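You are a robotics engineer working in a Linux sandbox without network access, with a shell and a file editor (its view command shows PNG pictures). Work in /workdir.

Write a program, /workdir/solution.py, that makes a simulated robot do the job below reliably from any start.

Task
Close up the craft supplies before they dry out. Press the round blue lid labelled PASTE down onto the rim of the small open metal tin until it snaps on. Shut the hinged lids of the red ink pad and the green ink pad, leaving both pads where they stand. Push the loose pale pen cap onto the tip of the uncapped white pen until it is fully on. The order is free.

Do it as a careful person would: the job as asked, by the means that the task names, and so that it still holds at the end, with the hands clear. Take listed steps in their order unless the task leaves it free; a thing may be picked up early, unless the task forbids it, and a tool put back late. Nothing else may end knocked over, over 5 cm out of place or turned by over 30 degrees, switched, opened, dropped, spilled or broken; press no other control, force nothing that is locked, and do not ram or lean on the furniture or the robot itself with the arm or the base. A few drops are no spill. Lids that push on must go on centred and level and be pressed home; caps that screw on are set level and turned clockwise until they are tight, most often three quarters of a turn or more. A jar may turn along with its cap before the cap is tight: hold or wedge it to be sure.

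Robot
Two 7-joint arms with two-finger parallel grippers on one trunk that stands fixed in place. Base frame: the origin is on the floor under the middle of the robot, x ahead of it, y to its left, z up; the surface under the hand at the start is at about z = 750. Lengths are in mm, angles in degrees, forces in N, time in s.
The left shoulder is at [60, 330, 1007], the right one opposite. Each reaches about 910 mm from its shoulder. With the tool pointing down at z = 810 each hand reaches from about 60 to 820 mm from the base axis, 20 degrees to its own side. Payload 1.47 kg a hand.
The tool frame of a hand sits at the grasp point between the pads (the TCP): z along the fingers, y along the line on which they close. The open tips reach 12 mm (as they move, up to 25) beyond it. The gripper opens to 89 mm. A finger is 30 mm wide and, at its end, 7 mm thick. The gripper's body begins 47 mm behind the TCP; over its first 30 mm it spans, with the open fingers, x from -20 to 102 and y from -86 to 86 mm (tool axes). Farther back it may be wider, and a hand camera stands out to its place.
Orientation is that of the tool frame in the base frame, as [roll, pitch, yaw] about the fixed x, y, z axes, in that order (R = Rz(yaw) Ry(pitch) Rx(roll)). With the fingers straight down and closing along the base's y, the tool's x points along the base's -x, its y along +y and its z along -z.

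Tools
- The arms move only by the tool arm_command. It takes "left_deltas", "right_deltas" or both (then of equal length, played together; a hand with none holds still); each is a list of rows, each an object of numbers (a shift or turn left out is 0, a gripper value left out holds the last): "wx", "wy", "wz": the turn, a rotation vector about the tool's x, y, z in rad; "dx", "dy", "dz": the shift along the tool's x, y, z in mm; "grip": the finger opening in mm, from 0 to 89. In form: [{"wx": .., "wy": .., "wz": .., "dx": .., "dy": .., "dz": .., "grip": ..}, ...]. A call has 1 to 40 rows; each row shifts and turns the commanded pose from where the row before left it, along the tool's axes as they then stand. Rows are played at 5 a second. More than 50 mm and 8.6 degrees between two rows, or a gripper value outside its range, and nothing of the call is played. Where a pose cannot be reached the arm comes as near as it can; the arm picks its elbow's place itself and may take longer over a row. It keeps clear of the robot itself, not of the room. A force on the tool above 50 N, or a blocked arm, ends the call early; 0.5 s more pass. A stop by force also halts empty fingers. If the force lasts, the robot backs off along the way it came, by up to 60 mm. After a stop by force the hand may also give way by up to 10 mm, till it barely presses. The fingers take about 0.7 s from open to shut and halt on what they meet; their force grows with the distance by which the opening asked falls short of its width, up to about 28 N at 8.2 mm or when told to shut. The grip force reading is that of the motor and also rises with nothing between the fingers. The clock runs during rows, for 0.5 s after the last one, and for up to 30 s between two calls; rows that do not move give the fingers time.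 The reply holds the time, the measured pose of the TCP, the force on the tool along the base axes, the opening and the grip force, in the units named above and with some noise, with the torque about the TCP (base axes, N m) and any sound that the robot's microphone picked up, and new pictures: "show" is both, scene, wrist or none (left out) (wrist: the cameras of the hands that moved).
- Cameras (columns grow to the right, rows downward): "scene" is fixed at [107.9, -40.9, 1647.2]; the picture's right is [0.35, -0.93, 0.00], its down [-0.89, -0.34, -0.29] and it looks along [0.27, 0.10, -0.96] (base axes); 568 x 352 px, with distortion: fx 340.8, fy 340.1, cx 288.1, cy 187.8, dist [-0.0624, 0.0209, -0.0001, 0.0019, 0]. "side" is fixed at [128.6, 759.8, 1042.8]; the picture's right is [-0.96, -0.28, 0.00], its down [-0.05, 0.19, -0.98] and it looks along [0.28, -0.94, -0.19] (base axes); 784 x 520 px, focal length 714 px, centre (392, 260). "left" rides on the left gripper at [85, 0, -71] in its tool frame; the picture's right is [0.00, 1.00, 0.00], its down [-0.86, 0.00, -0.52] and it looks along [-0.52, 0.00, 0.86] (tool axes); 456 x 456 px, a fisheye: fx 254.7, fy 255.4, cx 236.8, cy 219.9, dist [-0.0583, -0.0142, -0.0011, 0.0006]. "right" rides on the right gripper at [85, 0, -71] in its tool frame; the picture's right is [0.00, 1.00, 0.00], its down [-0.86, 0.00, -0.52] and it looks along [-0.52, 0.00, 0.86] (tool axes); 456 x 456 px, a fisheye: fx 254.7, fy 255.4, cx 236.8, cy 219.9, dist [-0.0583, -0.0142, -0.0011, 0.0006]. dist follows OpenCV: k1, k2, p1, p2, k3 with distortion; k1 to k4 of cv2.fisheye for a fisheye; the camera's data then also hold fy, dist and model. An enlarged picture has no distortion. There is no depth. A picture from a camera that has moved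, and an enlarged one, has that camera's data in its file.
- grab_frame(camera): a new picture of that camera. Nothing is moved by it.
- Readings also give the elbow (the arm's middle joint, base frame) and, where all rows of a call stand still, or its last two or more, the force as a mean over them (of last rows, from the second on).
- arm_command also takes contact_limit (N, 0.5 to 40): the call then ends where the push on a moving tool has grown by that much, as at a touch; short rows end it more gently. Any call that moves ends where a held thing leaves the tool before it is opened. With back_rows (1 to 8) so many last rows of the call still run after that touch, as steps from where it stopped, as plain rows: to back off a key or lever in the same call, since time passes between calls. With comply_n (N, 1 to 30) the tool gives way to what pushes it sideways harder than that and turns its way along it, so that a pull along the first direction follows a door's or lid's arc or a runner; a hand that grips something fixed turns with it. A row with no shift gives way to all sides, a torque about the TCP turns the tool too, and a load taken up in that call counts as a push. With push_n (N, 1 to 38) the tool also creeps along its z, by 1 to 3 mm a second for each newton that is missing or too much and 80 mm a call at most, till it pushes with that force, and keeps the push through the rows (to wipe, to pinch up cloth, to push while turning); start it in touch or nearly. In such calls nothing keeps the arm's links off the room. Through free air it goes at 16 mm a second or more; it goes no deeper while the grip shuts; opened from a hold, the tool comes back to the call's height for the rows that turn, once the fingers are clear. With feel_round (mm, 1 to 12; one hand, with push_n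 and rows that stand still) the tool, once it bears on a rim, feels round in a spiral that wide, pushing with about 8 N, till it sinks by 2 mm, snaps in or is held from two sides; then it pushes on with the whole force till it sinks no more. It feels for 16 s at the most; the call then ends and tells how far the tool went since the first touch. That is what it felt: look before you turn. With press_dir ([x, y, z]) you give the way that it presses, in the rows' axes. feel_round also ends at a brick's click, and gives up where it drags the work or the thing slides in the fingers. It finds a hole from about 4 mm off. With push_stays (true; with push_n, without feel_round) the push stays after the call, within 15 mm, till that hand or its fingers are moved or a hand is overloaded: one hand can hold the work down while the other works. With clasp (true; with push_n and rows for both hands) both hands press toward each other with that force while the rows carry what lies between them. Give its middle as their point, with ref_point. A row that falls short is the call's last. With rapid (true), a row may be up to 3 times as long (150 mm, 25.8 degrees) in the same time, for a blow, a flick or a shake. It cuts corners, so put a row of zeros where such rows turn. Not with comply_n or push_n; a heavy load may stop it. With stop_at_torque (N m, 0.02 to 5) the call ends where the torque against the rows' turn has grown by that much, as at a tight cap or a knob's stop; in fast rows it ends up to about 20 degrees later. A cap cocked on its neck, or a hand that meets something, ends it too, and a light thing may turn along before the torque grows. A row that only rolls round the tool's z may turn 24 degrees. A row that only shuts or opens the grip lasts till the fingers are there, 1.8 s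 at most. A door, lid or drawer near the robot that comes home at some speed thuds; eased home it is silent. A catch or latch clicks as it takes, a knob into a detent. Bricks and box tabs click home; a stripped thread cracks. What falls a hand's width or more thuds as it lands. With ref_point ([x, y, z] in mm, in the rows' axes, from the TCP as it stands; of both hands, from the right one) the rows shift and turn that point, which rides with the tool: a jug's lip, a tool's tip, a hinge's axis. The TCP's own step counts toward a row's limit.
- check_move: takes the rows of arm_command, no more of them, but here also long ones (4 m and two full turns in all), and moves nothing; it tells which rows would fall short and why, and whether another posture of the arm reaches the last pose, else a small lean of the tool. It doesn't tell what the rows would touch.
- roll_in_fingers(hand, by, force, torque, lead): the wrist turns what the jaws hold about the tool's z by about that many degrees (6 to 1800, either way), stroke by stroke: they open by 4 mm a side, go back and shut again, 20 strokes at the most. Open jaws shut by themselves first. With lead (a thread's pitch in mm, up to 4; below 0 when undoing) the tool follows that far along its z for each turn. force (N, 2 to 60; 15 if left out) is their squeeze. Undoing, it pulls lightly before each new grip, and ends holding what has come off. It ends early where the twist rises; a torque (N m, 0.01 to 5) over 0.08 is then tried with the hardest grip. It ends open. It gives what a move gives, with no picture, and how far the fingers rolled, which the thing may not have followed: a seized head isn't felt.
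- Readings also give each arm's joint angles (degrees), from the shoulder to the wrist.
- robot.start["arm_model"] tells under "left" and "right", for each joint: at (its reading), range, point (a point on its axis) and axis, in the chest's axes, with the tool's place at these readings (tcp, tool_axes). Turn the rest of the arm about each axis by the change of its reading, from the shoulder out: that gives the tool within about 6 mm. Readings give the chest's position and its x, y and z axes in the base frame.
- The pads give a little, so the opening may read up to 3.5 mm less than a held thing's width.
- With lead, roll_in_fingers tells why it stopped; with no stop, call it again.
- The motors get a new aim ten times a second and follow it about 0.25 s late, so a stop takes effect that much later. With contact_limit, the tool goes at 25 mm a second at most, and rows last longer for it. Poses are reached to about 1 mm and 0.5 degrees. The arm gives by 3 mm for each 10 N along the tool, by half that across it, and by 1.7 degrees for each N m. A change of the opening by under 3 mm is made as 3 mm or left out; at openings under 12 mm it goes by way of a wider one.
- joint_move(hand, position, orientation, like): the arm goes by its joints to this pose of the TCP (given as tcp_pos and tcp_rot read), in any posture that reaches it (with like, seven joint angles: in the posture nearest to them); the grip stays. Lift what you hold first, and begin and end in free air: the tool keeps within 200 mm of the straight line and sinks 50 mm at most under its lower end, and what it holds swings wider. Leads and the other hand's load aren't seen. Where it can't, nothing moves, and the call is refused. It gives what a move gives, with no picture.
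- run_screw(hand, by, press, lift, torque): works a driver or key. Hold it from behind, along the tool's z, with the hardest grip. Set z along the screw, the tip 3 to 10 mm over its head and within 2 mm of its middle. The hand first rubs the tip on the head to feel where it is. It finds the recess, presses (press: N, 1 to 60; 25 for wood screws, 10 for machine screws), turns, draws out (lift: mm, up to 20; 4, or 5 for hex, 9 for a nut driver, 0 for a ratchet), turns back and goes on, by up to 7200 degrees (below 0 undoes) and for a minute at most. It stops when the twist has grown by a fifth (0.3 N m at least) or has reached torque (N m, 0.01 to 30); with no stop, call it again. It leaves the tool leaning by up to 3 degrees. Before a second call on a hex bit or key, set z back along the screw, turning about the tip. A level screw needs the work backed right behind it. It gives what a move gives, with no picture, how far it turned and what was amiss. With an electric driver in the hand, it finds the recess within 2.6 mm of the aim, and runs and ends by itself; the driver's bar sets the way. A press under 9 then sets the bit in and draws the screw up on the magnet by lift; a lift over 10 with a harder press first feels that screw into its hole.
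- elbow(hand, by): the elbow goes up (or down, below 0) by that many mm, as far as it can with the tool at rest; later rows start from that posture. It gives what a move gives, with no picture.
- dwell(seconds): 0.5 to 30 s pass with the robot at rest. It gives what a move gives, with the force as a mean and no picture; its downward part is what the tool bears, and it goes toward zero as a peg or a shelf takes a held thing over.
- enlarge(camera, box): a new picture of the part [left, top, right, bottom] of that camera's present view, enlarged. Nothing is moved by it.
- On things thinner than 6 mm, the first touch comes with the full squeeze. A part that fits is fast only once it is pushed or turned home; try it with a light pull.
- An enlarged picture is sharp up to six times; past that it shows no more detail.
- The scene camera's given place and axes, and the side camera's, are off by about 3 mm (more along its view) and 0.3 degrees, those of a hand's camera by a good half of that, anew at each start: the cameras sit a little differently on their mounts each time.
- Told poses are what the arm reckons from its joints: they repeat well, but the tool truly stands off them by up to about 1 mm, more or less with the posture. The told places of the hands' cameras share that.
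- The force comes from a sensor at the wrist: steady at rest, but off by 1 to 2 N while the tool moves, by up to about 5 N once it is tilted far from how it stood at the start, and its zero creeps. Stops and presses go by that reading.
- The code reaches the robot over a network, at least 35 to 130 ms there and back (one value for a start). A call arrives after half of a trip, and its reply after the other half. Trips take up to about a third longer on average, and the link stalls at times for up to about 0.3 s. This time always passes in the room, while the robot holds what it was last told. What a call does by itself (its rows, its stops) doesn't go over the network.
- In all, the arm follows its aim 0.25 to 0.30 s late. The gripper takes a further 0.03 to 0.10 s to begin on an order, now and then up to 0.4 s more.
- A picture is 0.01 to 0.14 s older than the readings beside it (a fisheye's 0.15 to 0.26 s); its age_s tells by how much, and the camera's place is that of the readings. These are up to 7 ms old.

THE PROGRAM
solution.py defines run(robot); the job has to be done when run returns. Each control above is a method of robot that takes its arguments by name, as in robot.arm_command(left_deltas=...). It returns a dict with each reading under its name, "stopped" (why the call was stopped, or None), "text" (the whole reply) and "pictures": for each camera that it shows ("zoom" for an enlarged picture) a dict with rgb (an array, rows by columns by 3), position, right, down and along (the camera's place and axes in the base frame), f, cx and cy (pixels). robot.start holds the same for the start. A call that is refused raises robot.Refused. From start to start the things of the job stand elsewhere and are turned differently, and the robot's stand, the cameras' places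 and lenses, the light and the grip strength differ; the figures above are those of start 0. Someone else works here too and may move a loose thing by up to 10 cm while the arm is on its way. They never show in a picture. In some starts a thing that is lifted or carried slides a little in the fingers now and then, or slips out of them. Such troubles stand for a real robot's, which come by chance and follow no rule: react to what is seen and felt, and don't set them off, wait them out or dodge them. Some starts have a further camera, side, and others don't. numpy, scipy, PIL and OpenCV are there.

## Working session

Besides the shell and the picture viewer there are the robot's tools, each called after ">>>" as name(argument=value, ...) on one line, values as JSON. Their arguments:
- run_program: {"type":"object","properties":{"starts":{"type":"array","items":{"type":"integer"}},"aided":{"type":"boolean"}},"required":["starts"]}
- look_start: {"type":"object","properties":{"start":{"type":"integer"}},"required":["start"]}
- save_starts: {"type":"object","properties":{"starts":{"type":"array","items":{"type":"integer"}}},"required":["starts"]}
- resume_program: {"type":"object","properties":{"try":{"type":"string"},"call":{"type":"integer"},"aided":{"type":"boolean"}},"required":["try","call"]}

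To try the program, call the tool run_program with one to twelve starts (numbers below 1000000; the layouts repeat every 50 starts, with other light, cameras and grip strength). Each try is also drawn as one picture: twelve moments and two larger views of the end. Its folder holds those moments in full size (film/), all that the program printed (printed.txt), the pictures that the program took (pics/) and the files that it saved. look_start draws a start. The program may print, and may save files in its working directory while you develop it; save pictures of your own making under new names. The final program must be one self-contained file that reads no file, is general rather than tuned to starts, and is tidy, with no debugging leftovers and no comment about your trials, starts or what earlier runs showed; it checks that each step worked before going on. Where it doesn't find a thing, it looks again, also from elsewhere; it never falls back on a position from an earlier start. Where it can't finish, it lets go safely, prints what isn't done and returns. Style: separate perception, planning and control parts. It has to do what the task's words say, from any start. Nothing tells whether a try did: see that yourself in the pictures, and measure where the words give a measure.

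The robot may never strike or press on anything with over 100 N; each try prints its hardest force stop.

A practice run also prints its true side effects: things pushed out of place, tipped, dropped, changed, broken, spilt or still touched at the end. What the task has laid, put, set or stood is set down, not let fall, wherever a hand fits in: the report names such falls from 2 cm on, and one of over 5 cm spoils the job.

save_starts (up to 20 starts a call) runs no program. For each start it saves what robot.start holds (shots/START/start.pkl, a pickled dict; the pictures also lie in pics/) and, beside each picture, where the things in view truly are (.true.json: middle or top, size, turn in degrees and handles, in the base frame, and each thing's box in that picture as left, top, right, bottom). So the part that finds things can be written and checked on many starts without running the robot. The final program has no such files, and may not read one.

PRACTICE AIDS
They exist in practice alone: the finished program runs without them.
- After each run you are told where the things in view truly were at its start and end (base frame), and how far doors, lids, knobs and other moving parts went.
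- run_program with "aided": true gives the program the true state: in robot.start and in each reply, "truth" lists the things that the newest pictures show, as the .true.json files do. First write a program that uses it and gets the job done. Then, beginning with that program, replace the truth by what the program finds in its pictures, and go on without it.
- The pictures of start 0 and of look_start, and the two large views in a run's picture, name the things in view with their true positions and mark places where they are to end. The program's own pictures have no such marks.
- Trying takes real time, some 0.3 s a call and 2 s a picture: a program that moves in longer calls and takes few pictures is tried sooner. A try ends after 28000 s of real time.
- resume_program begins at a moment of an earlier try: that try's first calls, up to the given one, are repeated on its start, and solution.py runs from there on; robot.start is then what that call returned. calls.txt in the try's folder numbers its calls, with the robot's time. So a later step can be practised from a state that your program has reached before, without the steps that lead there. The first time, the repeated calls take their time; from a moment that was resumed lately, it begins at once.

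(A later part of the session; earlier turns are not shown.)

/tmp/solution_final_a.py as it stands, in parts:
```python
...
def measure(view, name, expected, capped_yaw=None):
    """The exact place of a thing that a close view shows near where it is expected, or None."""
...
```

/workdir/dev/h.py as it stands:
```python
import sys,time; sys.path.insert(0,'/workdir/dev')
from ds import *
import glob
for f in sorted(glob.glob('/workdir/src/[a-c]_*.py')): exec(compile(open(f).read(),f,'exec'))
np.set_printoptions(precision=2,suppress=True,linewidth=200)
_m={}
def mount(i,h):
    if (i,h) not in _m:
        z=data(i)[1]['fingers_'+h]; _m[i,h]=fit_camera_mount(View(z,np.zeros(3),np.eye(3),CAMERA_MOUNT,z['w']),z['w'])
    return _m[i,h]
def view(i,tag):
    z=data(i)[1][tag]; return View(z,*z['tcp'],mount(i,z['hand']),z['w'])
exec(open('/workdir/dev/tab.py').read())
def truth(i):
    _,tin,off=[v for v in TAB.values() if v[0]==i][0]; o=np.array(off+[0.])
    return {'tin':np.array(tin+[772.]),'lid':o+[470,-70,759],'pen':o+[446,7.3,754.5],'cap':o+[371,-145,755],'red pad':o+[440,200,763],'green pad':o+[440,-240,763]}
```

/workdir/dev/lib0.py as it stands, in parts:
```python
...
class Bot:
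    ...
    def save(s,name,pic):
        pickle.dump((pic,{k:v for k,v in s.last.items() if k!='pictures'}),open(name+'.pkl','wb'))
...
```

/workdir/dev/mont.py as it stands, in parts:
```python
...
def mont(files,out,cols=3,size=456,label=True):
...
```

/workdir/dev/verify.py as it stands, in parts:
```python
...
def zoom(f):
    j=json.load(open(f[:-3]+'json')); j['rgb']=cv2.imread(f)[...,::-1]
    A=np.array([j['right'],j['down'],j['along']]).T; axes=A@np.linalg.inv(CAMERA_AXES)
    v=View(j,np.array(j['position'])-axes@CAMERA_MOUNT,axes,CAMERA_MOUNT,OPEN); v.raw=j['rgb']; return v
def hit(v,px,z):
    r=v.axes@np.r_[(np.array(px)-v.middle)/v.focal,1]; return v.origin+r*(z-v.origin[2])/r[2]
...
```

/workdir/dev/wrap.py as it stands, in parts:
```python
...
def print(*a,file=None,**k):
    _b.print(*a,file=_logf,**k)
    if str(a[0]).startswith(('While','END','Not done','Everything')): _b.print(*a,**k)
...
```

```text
truly, parts that move: lid of the red ink pad turns from 0 (shut) to 125 (open) degrees: 95 at the start, -0 to 95 on the way, -0 at the end; lid of the green ink pad turns from 0 (shut) to 125 (open) degrees: 95 at the start, -0 to 95 on the way, -0 at the end; cover of the dark sticker book turns from 0 (shut) to 183 (open) degrees: -0 at the start, -0 to -0 on the way, -0 at the end
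Done shutting the green ink pad (heard: click).
Done shutting the red ink pad (heard: click).
Done closing the paste tin (heard: snap).
Done capping the pen (heard: snap).
Everything is closed.

start 100: the program ran to its end; ended at 297 s after 185 calls; force stops 0; side effects: none; picture: runs/038_start100/film.png
truly, at the start (base frame, mm): paste tin middle [602.0, -17.0, 761.0], turned -147.0 degrees; lid of the red ink pad middle [429.0, 250.0, 789.0], turned to 95.0 degrees (shut 0.0, open 125.0); lid of the green ink pad middle [428.0, -190.0, 789.0], turned to 95.0 degrees (shut 0.0, open 125.0); white pen middle [396.0, 58.0, 754.0], turned -102.0 degrees; buy gifts sticker middle [567.0, -163.0, 753.0], its own corners [[566.0, -150.0, 753.0], [555.0, -179.0, 753.0], [568.0, -175.0, 753.0], [580.0, -146.0, 753.0]], 100% lying open; robin sticker middle [615.0, -191.0, 753.0], its own corners [[603.0, -181.0, 753.0], [604.0, -208.0, 753.0], [624.0, -205.0, 753.0], [625.0, -177.0, 753.0]], 100% lying open; scrap of backing paper middle [535.0, -235.0, 751.0], its own corners [[515.0, -219.0, 752.0], [523.0, -258.0, 752.0], [555.0, -251.0, 751.0], [546.0, -212.0, 751.0]], 100% lying open; bake cookies sticker middle [604.0, -139.0, 753.0], its own corners [[604.0, -124.0, 753.0], [590.0, -159.0, 753.0], [604.0, -153.0, 753.0], [618.0, -118.0, 753.0]], 100% lying open; sticker palette board middle [624.0, -171.0, 751.0], turned -117.0 degrees; holly sticker middle [636.0, -150.0, 753.0], its own corners [[627.0, -143.0, 753.0], [631.0, -166.0, 753.0], [640.0, -165.0, 753.0], [646.0, -137.0, 753.0]], 100% lying open; fir tree sticker middle [653.0, -211.0, 753.0], its own corners [[640.0, -197.0, 753.0], [639.0, -216.0, 753.0], [666.0, -223.0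, 753.0], [666.0, -206.0, 753.0]], 100% lying open; scrap of backing paper middle [560.0, -280.0, 751.0], its own corners [[544.0, -255.0, 752.0], [531.0, -273.0, 752.0], [576.0, -305.0, 753.0], [589.0, -287.0, 753.0]], 100% lying open; wrap presents sticker middle [675.0, -170.0, 753.0], its own corners [[665.0, -158.0, 753.0], [663.0, -179.0, 753.0], [684.0, -181.0, 753.0], [686.0, -160.0, 753.0]], 100% lying open; green ink pad middle [390.0, -190.0, 756.0], turned -90.0 degrees; paste tin lid middle [420.0, -20.0, 754.0], turned -90.0 degrees; red ink pad middle [390.0, 250.0, 756.0], turned -90.0 degrees
truly, at the end (base frame, mm): paste tin middle [602.0, -18.0, 761.0], turned -147.0 degrees; lid of the red ink pad middle [390.0, 250.0, 765.0], turned to -0.0 degrees (shut 0.0, open 125.0); lid of the green ink pad middle [389.0, -190.0, 765.0], turned to -0.0 degrees (shut 0.0, open 125.0); white pen middle [390.0, 58.0, 755.0], turned -100.0 degrees; red ink pad middle [390.0, 250.0, 756.0], turned -90.0 degrees; orange flower sticker middle [577.0, 294.0, 771.0], its own corners [[564.0, 302.0, 771.0], [562.0, 289.0, 771.0], [588.0, 285.0, 771.0], [586.0, 304.0, 771.0]], 100% lying open; green ink pad middle [389.0, -190.0, 756.0], turned -90.0 degrees; scrap of backing paper middle [560.0, -280.0, 751.0], its own corners [[544.0, -255.0, 752.0], [531.0, -273.0, 752.0], [576.0, -305.0, 753.0], [589.0, -287.0, 753.0]], 100% lying open; cover of the dark sticker book middle [609.0, 447.0, 760.0], turned to -0.0 degrees (shut 0.0, open 183.0); scrap of backing paper middle [535.0, -235.0, 751.0], its own corners [[515.0, -219.0, 752.0], [523.0, -258.0, 752.0], [555.0, -251.0, 751.0], [546.0, -212.0, 751.0]], 100% lying open; dark sticker book middle [609.0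, 446.0, 755.0], turned -57.0 degrees; olive sprig sticker middle [613.0, 309.0, 772.0], its own corners [[605.0, 323.0, 772.0], [603.0, 294.0, 772.0], [620.0, 298.0, 772.0], [624.0, 323.0, 772.0]], 100% lying open; leaf sticker middle [580.0, 251.0, 771.0], its own corners [[573.0, 264.0, 771.0], [573.0, 247.0, 770.0], [587.0, 237.0, 771.0], [586.0, 254.0, 771.0]], 100% lying open; amber flower sticker middle [608.0, 267.0, 771.0], its own corners [[598.0, 279.0, 771.0], [596.0, 258.0, 771.0], [622.0, 261.0, 772.0], [619.0, 276.0, 772.0]], 100% lying open; amber flower sticker middle [640.0, 336.0, 773.0], its own corners [[630.0, 346.0, 773.0], [630.0, 326.0, 772.0], [650.0, 326.0, 773.0], [655.0, 340.0, 773.0]], 100% lying open; pink flower sticker middle [599.0, 225.0, 771.0], its own corners [[591.0, 238.0, 771.0], [587.0, 218.0, 770.0], [607.0, 213.0, 771.0], [610.0, 233.0, 771.0]], 100% lying open
truly, parts that move: lid of the red ink pad turns from 0 (shut) to 125 (open) degrees: 95 at the start, -0 to 95 on the way, -0 at the end; lid of the green ink pad turns from 0 (shut) to 125 (open) degrees: 95 at the start, -0 to 95 on the way, -0 at the end; cover of the dark sticker book turns from 0 (shut) to 183 (open) degrees: -0 at the start, -0 to -0 on the way, -0 at the end; sprung leg of the tweezers turns from 0 (shut) to 4 (open) degrees: -0 at the start, -0 to -0 on the way, -0 at the end
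Done shutting the green ink pad (heard: click).
Done shutting the red ink pad (heard: click).
Done closing the paste tin (heard: snap).
Done capping the pen (heard: snap).
Everything is closed.

start 115: the program ran to its end; ended at 338 s after 205 calls; force stops 0; side effects: none; picture: runs/038_start115/film.png
truly, at the start (base frame, mm): paste tin middle [585.0, -21.0, 761.0], turned -142.0 degrees; lid of the red ink pad middle [479.0, 150.0, 789.0], turned to 95.0 degrees (shut 0.0, open 125.0); lid of the green ink pad middle [478.0, -290.0, 789.0], turned to 95.0 degrees (shut 0.0, open 125.0); white pen middle [446.0, -43.0, 754.0], turned -102.0 degrees; red ink pad middle [440.0, 150.0, 756.0], turned -90.0 degrees; leaf sticker middle [630.0, 151.0, 771.0], its own corners [[623.0, 164.0, 771.0], [623.0, 147.0, 770.0], [637.0, 137.0, 771.0], [636.0, 154.0, 771.0]], 100% lying open; pink flower sticker middle [649.0, 125.0, 771.0], its own corners [[641.0, 138.0, 771.0], [637.0, 118.0, 770.0], [657.0, 113.0, 771.0], [660.0, 133.0, 771.0]], 100% lying open; orange flower sticker middle [627.0, 194.0, 771.0], its own corners [[614.0, 202.0, 771.0], [612.0, 189.0, 771.0], [638.0, 185.0, 771.0], [636.0, 204.0, 771.0]], 100% lying open; green ink pad middle [440.0, -290.0, 756.0], turned -90.0 degrees; scrap of backing paper middle [585.0, -335.0, 751.0], its own corners [[565.0, -319.0, 752.0], [573.0, -358.0, 752.0], [605.0, -351.0, 751.0], [596.0, -312.0, 751.0]], 100% lying open; amber flower sticker middle [658.0, 167.0, 771.0], its own corners [[648.0, 179.0, 771.0], [646.0, 158.0, 771.0], [672.0, 161.0, 772.0], [669.0, 176.0, 772.0]], 100% lying open; scrap of backing paper middle [610.0, -380.0, 751.0], its own corners [[594.0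, -355.0, 752.0], [581.0, -373.0, 752.0], [626.0, -405.0, 753.0], [638.0, -387.0, 753.0]], 100% lying open; leaf sticker middle [688.0, 140.0, 772.0], its own corners [[682.0, 149.0, 772.0], [681.0, 126.0, 771.0], [693.0, 132.0, 772.0], [694.0, 153.0, 772.0]], 100% lying open; olive sprig sticker middle [663.0, 209.0, 772.0], its own corners [[655.0, 223.0, 772.0], [653.0, 194.0, 772.0], [670.0, 198.0, 772.0], [674.0, 223.0, 772.0]], 100% lying open; green elastic of the sticker book middle [691.0, 102.0, 755.0], its own corners [[665.0, 92.0, 751.0], [669.0, 80.0, 751.0], [684.0, 88.0, 752.0], [728.0, 133.0, 759.0]], 61% lying open; buy gifts sticker middle [617.0, -263.0, 753.0], its own corners [[616.0, -250.0, 753.0], [605.0, -279.0, 753.0], [618.0, -275.0, 753.0], [630.0, -246.0, 753.0]], 100% lying open
truly, at the end (base frame, mm): paste tin middle [585.0, -20.0, 761.0], turned -142.0 degrees; lid of the red ink pad middle [439.0, 150.0, 765.0], turned to -0.0 degrees (shut 0.0, open 125.0); lid of the green ink pad middle [438.0, -290.0, 765.0], turned to -0.0 degrees (shut 0.0, open 125.0); white pen middle [438.0, -40.0, 755.0], turned -108.0 degrees; green ink pad middle [438.0, -290.0, 756.0], turned -90.0 degrees; scrap of backing paper middle [585.0, -335.0, 751.0], its own corners [[565.0, -319.0, 752.0], [573.0, -358.0, 752.0], [605.0, -351.0, 751.0], [596.0, -312.0, 751.0]], 100% lying open; scrap of backing paper middle [610.0, -380.0, 751.0], its own corners [[594.0, -355.0, 752.0], [581.0, -373.0, 752.0], [626.0, -405.0, 753.0], [638.0, -387.0, 753.0]], 100% lying open; red ink pad middle [439.0, 150.0, 756.0], turned -90.0 degrees; buy gifts sticker middle [617.0, -263.0, 753.0], its own corners [[616.0, -250.0, 753.0], [605.0, -279.0, 753.0],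 [618.0, -275.0, 753.0], [630.0, -246.0, 753.0]], 100% lying open; cover of the dark sticker book middle [659.0, 347.0, 760.0], turned to -0.0 degrees (shut 0.0, open 183.0); dark sticker book middle [659.0, 346.0, 755.0], turned -57.0 degrees; red gift tag middle [620.0, 550.0, 751.0], turned -82.0 degrees; robin sticker middle [665.0, -291.0, 753.0], its own corners [[653.0, -281.0, 753.0], [654.0, -308.0, 753.0], [674.0, -305.0, 753.0], [675.0, -277.0, 753.0]], 100% lying open; orange flower sticker middle [627.0, 194.0, 771.0], its own corners [[614.0, 202.0, 771.0], [612.0, 189.0, 771.0], [638.0, 185.0, 771.0], [636.0, 204.0, 771.0]], 100% lying open; bake cookies sticker middle [654.0, -239.0, 753.0], its own corners [[654.0, -224.0, 753.0], [640.0, -259.0, 753.0], [654.0, -253.0, 753.0], [668.0, -218.0, 753.0]], 100% lying open; sticker palette board middle [674.0, -271.0, 751.0], turned -117.0 degrees
truly, parts that move: lid of the red ink pad turns from 0 (shut) to 125 (open) degrees: 95 at the start, -0 to 95 on the way, -0 at the end; lid of the green ink pad turns from 0 (shut) to 125 (open) degrees: 95 at the start, -0 to 95 on the way, -0 at the end; cover of the dark sticker book turns from 0 (shut) to 183 (open) degrees: -0 at the start, -0 to -0 on the way, -0 at the end
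Done shutting the green ink pad (heard: click).
Done shutting the red ink pad (heard: click).
Done closing the paste tin (heard: snap).
Done capping the pen (heard: snap).
Everything is closed.

start 121: the program ran to its end; ended at 410 s after 279 calls; force stops 0; side effects: none; picture: runs/038_start121/film.png
truly, at the start (base frame, mm): paste tin middle [612.0, -5.0, 761.0], turned -124.0 degrees; lid of the red ink pad middle [479.0, 150.0, 789.0], turned to 95.0 degrees (shut 0.0, open 125.0); lid of the green ink pad middle [478.0, -290.0, 789.0], turned to 95.0 degrees (shut 0.0, open 125.0); white pen middle [446.0, -43.0, 754.0], turned -102.0 degrees; green ink pad middle [440.0, -290.0, 756.0], turned -90.0 degrees; scrap of backing paper middle [585.0, -335.0, 751.0], its own corners [[565.0, -319.0, 752.0], [573.0, -358.0, 752.0], [605.0, -351.0, 751.0], [596.0, -312.0, 751.0]], 100% lying open; white pen cap middle [371.0, -195.0, 755.0], turned -180.0 degrees; scrap of backing paper middle [610.0, -380.0, 751.0], its own corners [[594.0, -355.0, 752.0], [581.0, -373.0, 752.0], [626.0, -405.0, 753.0], [638.0, -387.0, 753.0]], 100% lying open; buy gifts sticker middle [617.0, -263.0, 753.0], its own corners [[616.0, -250.0, 753.0], [605.0, -279.0, 753.0], [618.0, -275.0, 753.0], [630.0, -246.0, 753.0]], 100% lying open; paste tin lid middle [470.0, -120.0, 754.0], turned -90.0 degrees; robin sticker middle [665.0, -291.0, 753.0], its own corners [[653.0, -281.0, 753.0], [654.0, -308.0, 753.0], [674.0, -305.0, 753.0], [675.0, -277.0, 753.0]], 100% lying open; bake cookies sticker middle [654.0, -239.0, 753.0], its own corners [[654.0, -224.0, 753.0], [640.0, -259.0, 753.0], [654.0, -253.0, 753.0], [668.0, -218.0, 753.0]], 100%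 lying open; red ink pad middle [440.0, 150.0, 756.0], turned -90.0 degrees; sticker palette board middle [674.0, -271.0, 751.0], turned -117.0 degrees; holly sticker middle [686.0, -250.0, 753.0], its own corners [[677.0, -243.0, 753.0], [681.0, -267.0, 753.0], [690.0, -265.0, 753.0], [696.0, -237.0, 753.0]], 100% lying open; fir tree sticker middle [703.0, -311.0, 753.0], its own corners [[690.0, -297.0, 753.0], [689.0, -316.0, 753.0], [716.0, -323.0, 753.0], [716.0, -306.0, 753.0]], 100% lying open
truly, at the end (base frame, mm): paste tin middle [611.0, -5.0, 761.0], turned -124.0 degrees; lid of the red ink pad middle [438.0, 150.0, 765.0], turned to -0.0 degrees (shut 0.0, open 125.0); lid of the green ink pad middle [439.0, -290.0, 765.0], turned to -0.0 degrees (shut 0.0, open 125.0); white pen middle [430.0, -48.0, 755.0], turned -124.0 degrees; green ink pad middle [439.0, -290.0, 756.0], turned -90.0 degrees; scrap of backing paper middle [585.0, -335.0, 751.0], its own corners [[565.0, -319.0, 752.0], [573.0, -358.0, 752.0], [605.0, -351.0, 751.0], [596.0, -312.0, 751.0]], 100% lying open; scrap of backing paper middle [610.0, -380.0, 751.0], its own corners [[594.0, -355.0, 752.0], [581.0, -373.0, 752.0], [626.0, -405.0, 753.0], [638.0, -387.0, 753.0]], 100% lying open; red ink pad middle [438.0, 150.0, 756.0], turned -90.0 degrees; buy gifts sticker middle [617.0, -263.0, 753.0], its own corners [[616.0, -250.0, 753.0], [605.0, -279.0, 753.0], [618.0, -275.0, 753.0], [630.0, -246.0, 753.0]], 100% lying open; cover of the dark sticker book middle [659.0, 347.0, 760.0], turned to -0.0 degrees (shut 0.0, open 183.0); dark sticker book middle [659.0, 346.0, 755.0], turned -57.0 degrees; red gift tag middle [620.0, 550.0, 751.0], turned -82.0 degrees; robin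 sticker middle [665.0, -291.0, 753.0], its own corners [[653.0, -281.0, 753.0], [654.0, -308.0, 753.0], [674.0, -305.0, 753.0], [675.0, -277.0, 753.0]], 100% lying open; orange flower sticker middle [627.0, 194.0, 771.0], its own corners [[614.0, 202.0, 771.0], [612.0, 189.0, 771.0], [638.0, 185.0, 771.0], [636.0, 204.0, 771.0]], 100% lying open; bake cookies sticker middle [654.0, -239.0, 753.0], its own corners [[654.0, -224.0, 753.0], [640.0, -259.0, 753.0], [654.0, -253.0, 753.0], [668.0, -218.0, 753.0]], 100% lying open; sticker palette board middle [674.0, -271.0, 751.0], turned -117.0 degrees
truly, parts that move: lid of the red ink pad turns from 0 (shut) to 125 (open) degrees: 95 at the start, -0 to 95 on the way, -0 at the end; lid of the green ink pad turns from 0 (shut) to 125 (open) degrees: 95 at the start, -0 to 95 on the way, -0 at the end; cover of the dark sticker book turns from 0 (shut) to 183 (open) degrees: -0 at the start, -0 to -0 on the way, -0 at the end
Done shutting the green ink pad (heard: click).
Done shutting the red ink pad (heard: click).
Done closing the paste tin (heard: snap).
While capping the pen: the pen isn't where it was.
While capping the pen: it found no way there; nothing moved.
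Done capping the pen (heard: snap).
Everything is closed.
```

```bash
cd /workdir && python3 dev/verify.py runs/038_start* && cp /tmp/m.png /tmp/v1.png && cat > /tmp/t.py <<'EOF'
import sys; sys.argv=sys.argv[:1]
exec(open('/workdir/dev/verify.py').read().split('tiles=[]')[0])
fs=sorted(glob.glob('/workdir/runs/038_start121/pics/*_zoom.png'))
fs=[f for f in fs if int(f.split('/')[-1][:3])>130]; keep=[]
for f in fs:
    v=zoom(f)
    if v.origin[2]>1100: continue
    keep.append(f); c=hit(v,np.array(v.grey.shape[::-1])/2,754.5); p=measure(v,'pen',c)
    print(f[-12:-9],v.origin.round(),p and (p.centre[:2].round(1),round(p.yaw,1),round(p.score,2)))
mont(keep,'/tmp/v2.png',7,220)
EOF
python3 /tmp/t.py
```

```text
038_start100 lid z 775.9 -> 774.6 (sank 1.3) tilt 0.6 | cap overlap 43.3
038_start115 lid z 771.8 -> 770.4 (sank 1.4) tilt 0.7 | cap overlap 44.8
038_start121 lid z 778.1 -> 776.7 (sank 1.4) tilt 0.8 | cap overlap 42.5
038_start130 lid z 772.3 -> 771.1 (sank 1.2) tilt 0.6 | cap overlap 44.5
038_start131 lid z 774.0 -> 773.0 (sank 1.0) tilt 0.8 | cap overlap 43.8
038_start133 lid z 773.5 -> 772.2 (sank 1.3) tilt 0.5 | cap overlap 44.5
038_start134 lid z 778.1 -> 777.2 (sank 0.9) tilt 0.3 | cap overlap 43.7
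038_start135 lid z 774.3 -> 773.0 (sank 1.3) tilt 1.3 | cap overlap 41.2
038_start137 lid z 775.2 -> 774.1 (sank 1.1) tilt 0.9 | cap overlap 44.0
038_start138 lid z 772.0 -> 770.7 (sank 1.3) tilt 0.5 | cap overlap 45.0
139 [671.  30. 945.] None
145 [371. -26. 968.] (array([447.4, -40.3]), -11.4, 0.79)
151 [517. -58. 969.] (array([445.5, -42.6]), -11.4, 0.73)
155 [ 370. -278.  920.] None
176 [255.  -4. 971.] (array([448. , -40.7]), -11.6, 0.9)
186 [512. -56. 969.] (array([446.2, -43.2]), -11.4, 0.73)
188 [622. -78. 920.] None
230 [513. -56. 969.] (array([446. , -42.7]), -11.0, 0.71)
250 [491. -92. 969.] (array([435.8, -53.5]), -35.0, 0.84)
253 [622. -78. 920.] None
272 [277.  59. 971.] (array([438.6, -51.2]), -35.2, 0.93)
317 [491. -91. 969.] (array([438.3, -54.5]), -34.4, 0.79)
```

```bash
cd /workdir && md5sum solution.py /tmp/solution_final_a.py && python3 -c "import ast;ast.parse(open('solution.py').read());print('parses')" && grep -nE "open\(|pickle|truth|imwrite|\.save\(|start0" solution.py | head; ls -la /tmp/v1.png /tmp/v2.png
```

```text
c05df5281728a8bd6f8c2a6fc3202a9f  solution.py
c05df5281728a8bd6f8c2a6fc3202a9f  /tmp/solution_final_a.py
parses
-rw-r--r-- 1 agent agent 941081 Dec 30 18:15 /tmp/v1.png
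-rw-r--r-- 1 agent agent 742957 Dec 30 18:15 /tmp/v2.png
```

View /tmp/v1.png

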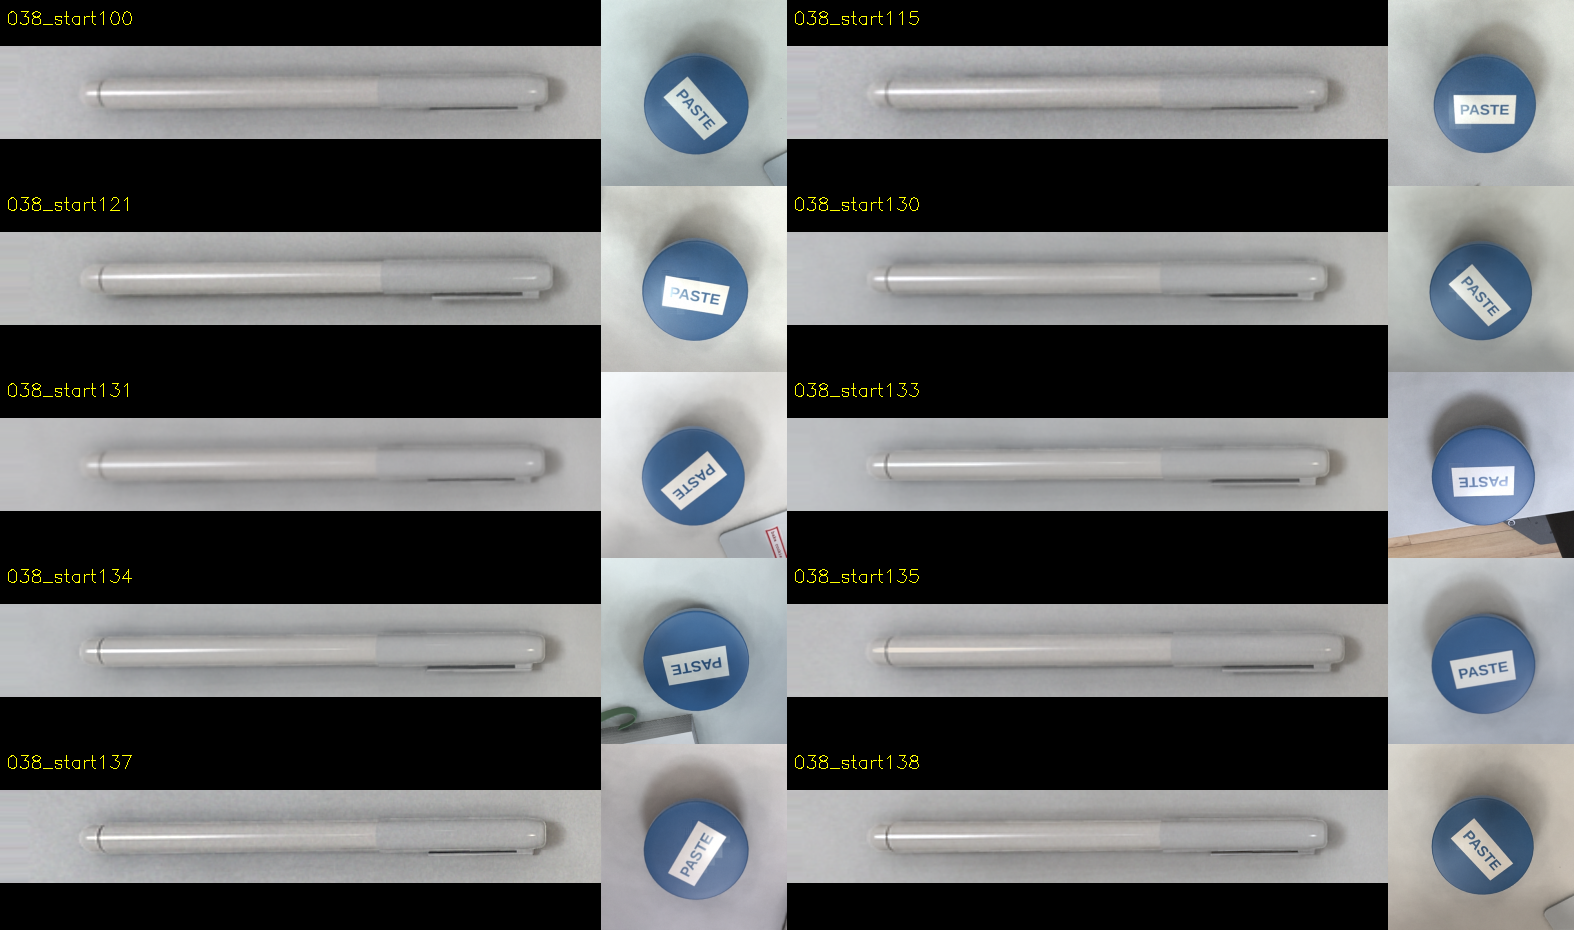

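View /tmp/v2.png

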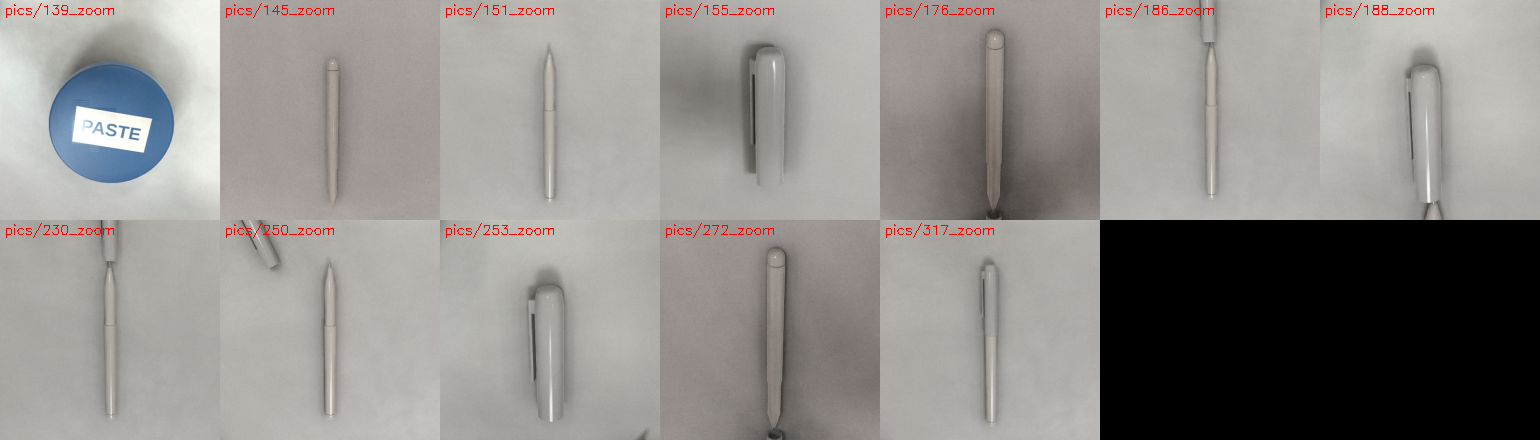

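```bash
cd /tmp && python3 -c "
from PIL import Image, ImageOps
im=Image.open('/tmp/v1.png').convert('RGB')
boxes=[(787+280,604,787+600,697),(787+280,790,787+600,883),(280,604,600,697)]
out=Image.new('RGB',(1280,372*3))
for i,b in enumerate(boxes):
    out.paste(ImageOps.autocontrast(im.crop(b).resize((1280,372),Image.LANCZOS)),(0,372*i))
out.save('/tmp/v3.png')
"
```

```text
(no output)
```

View /tmp/v3.png

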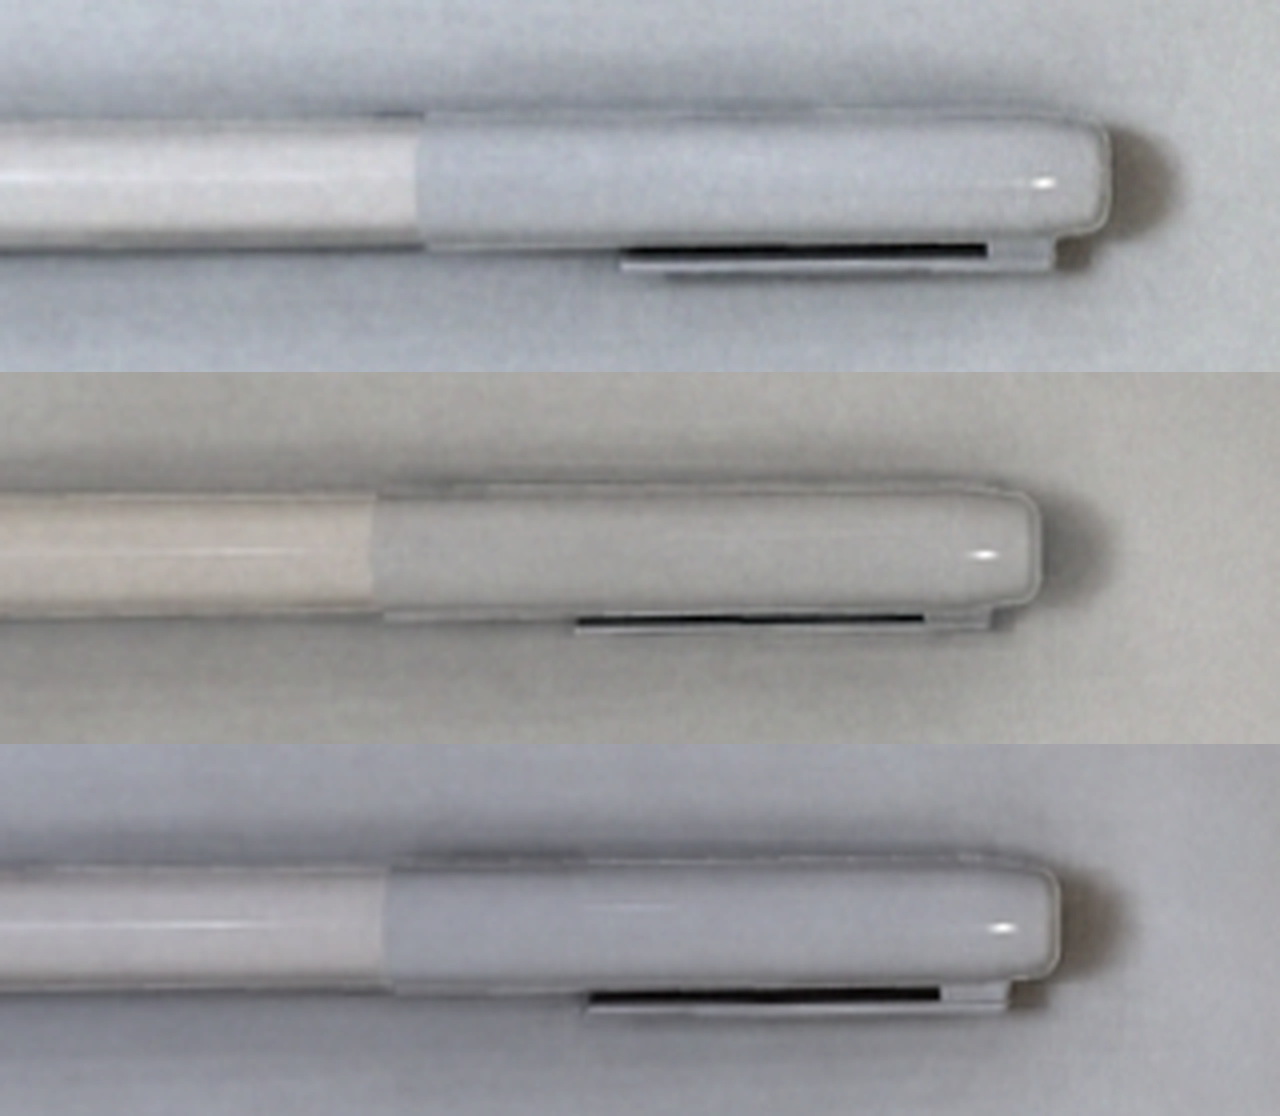

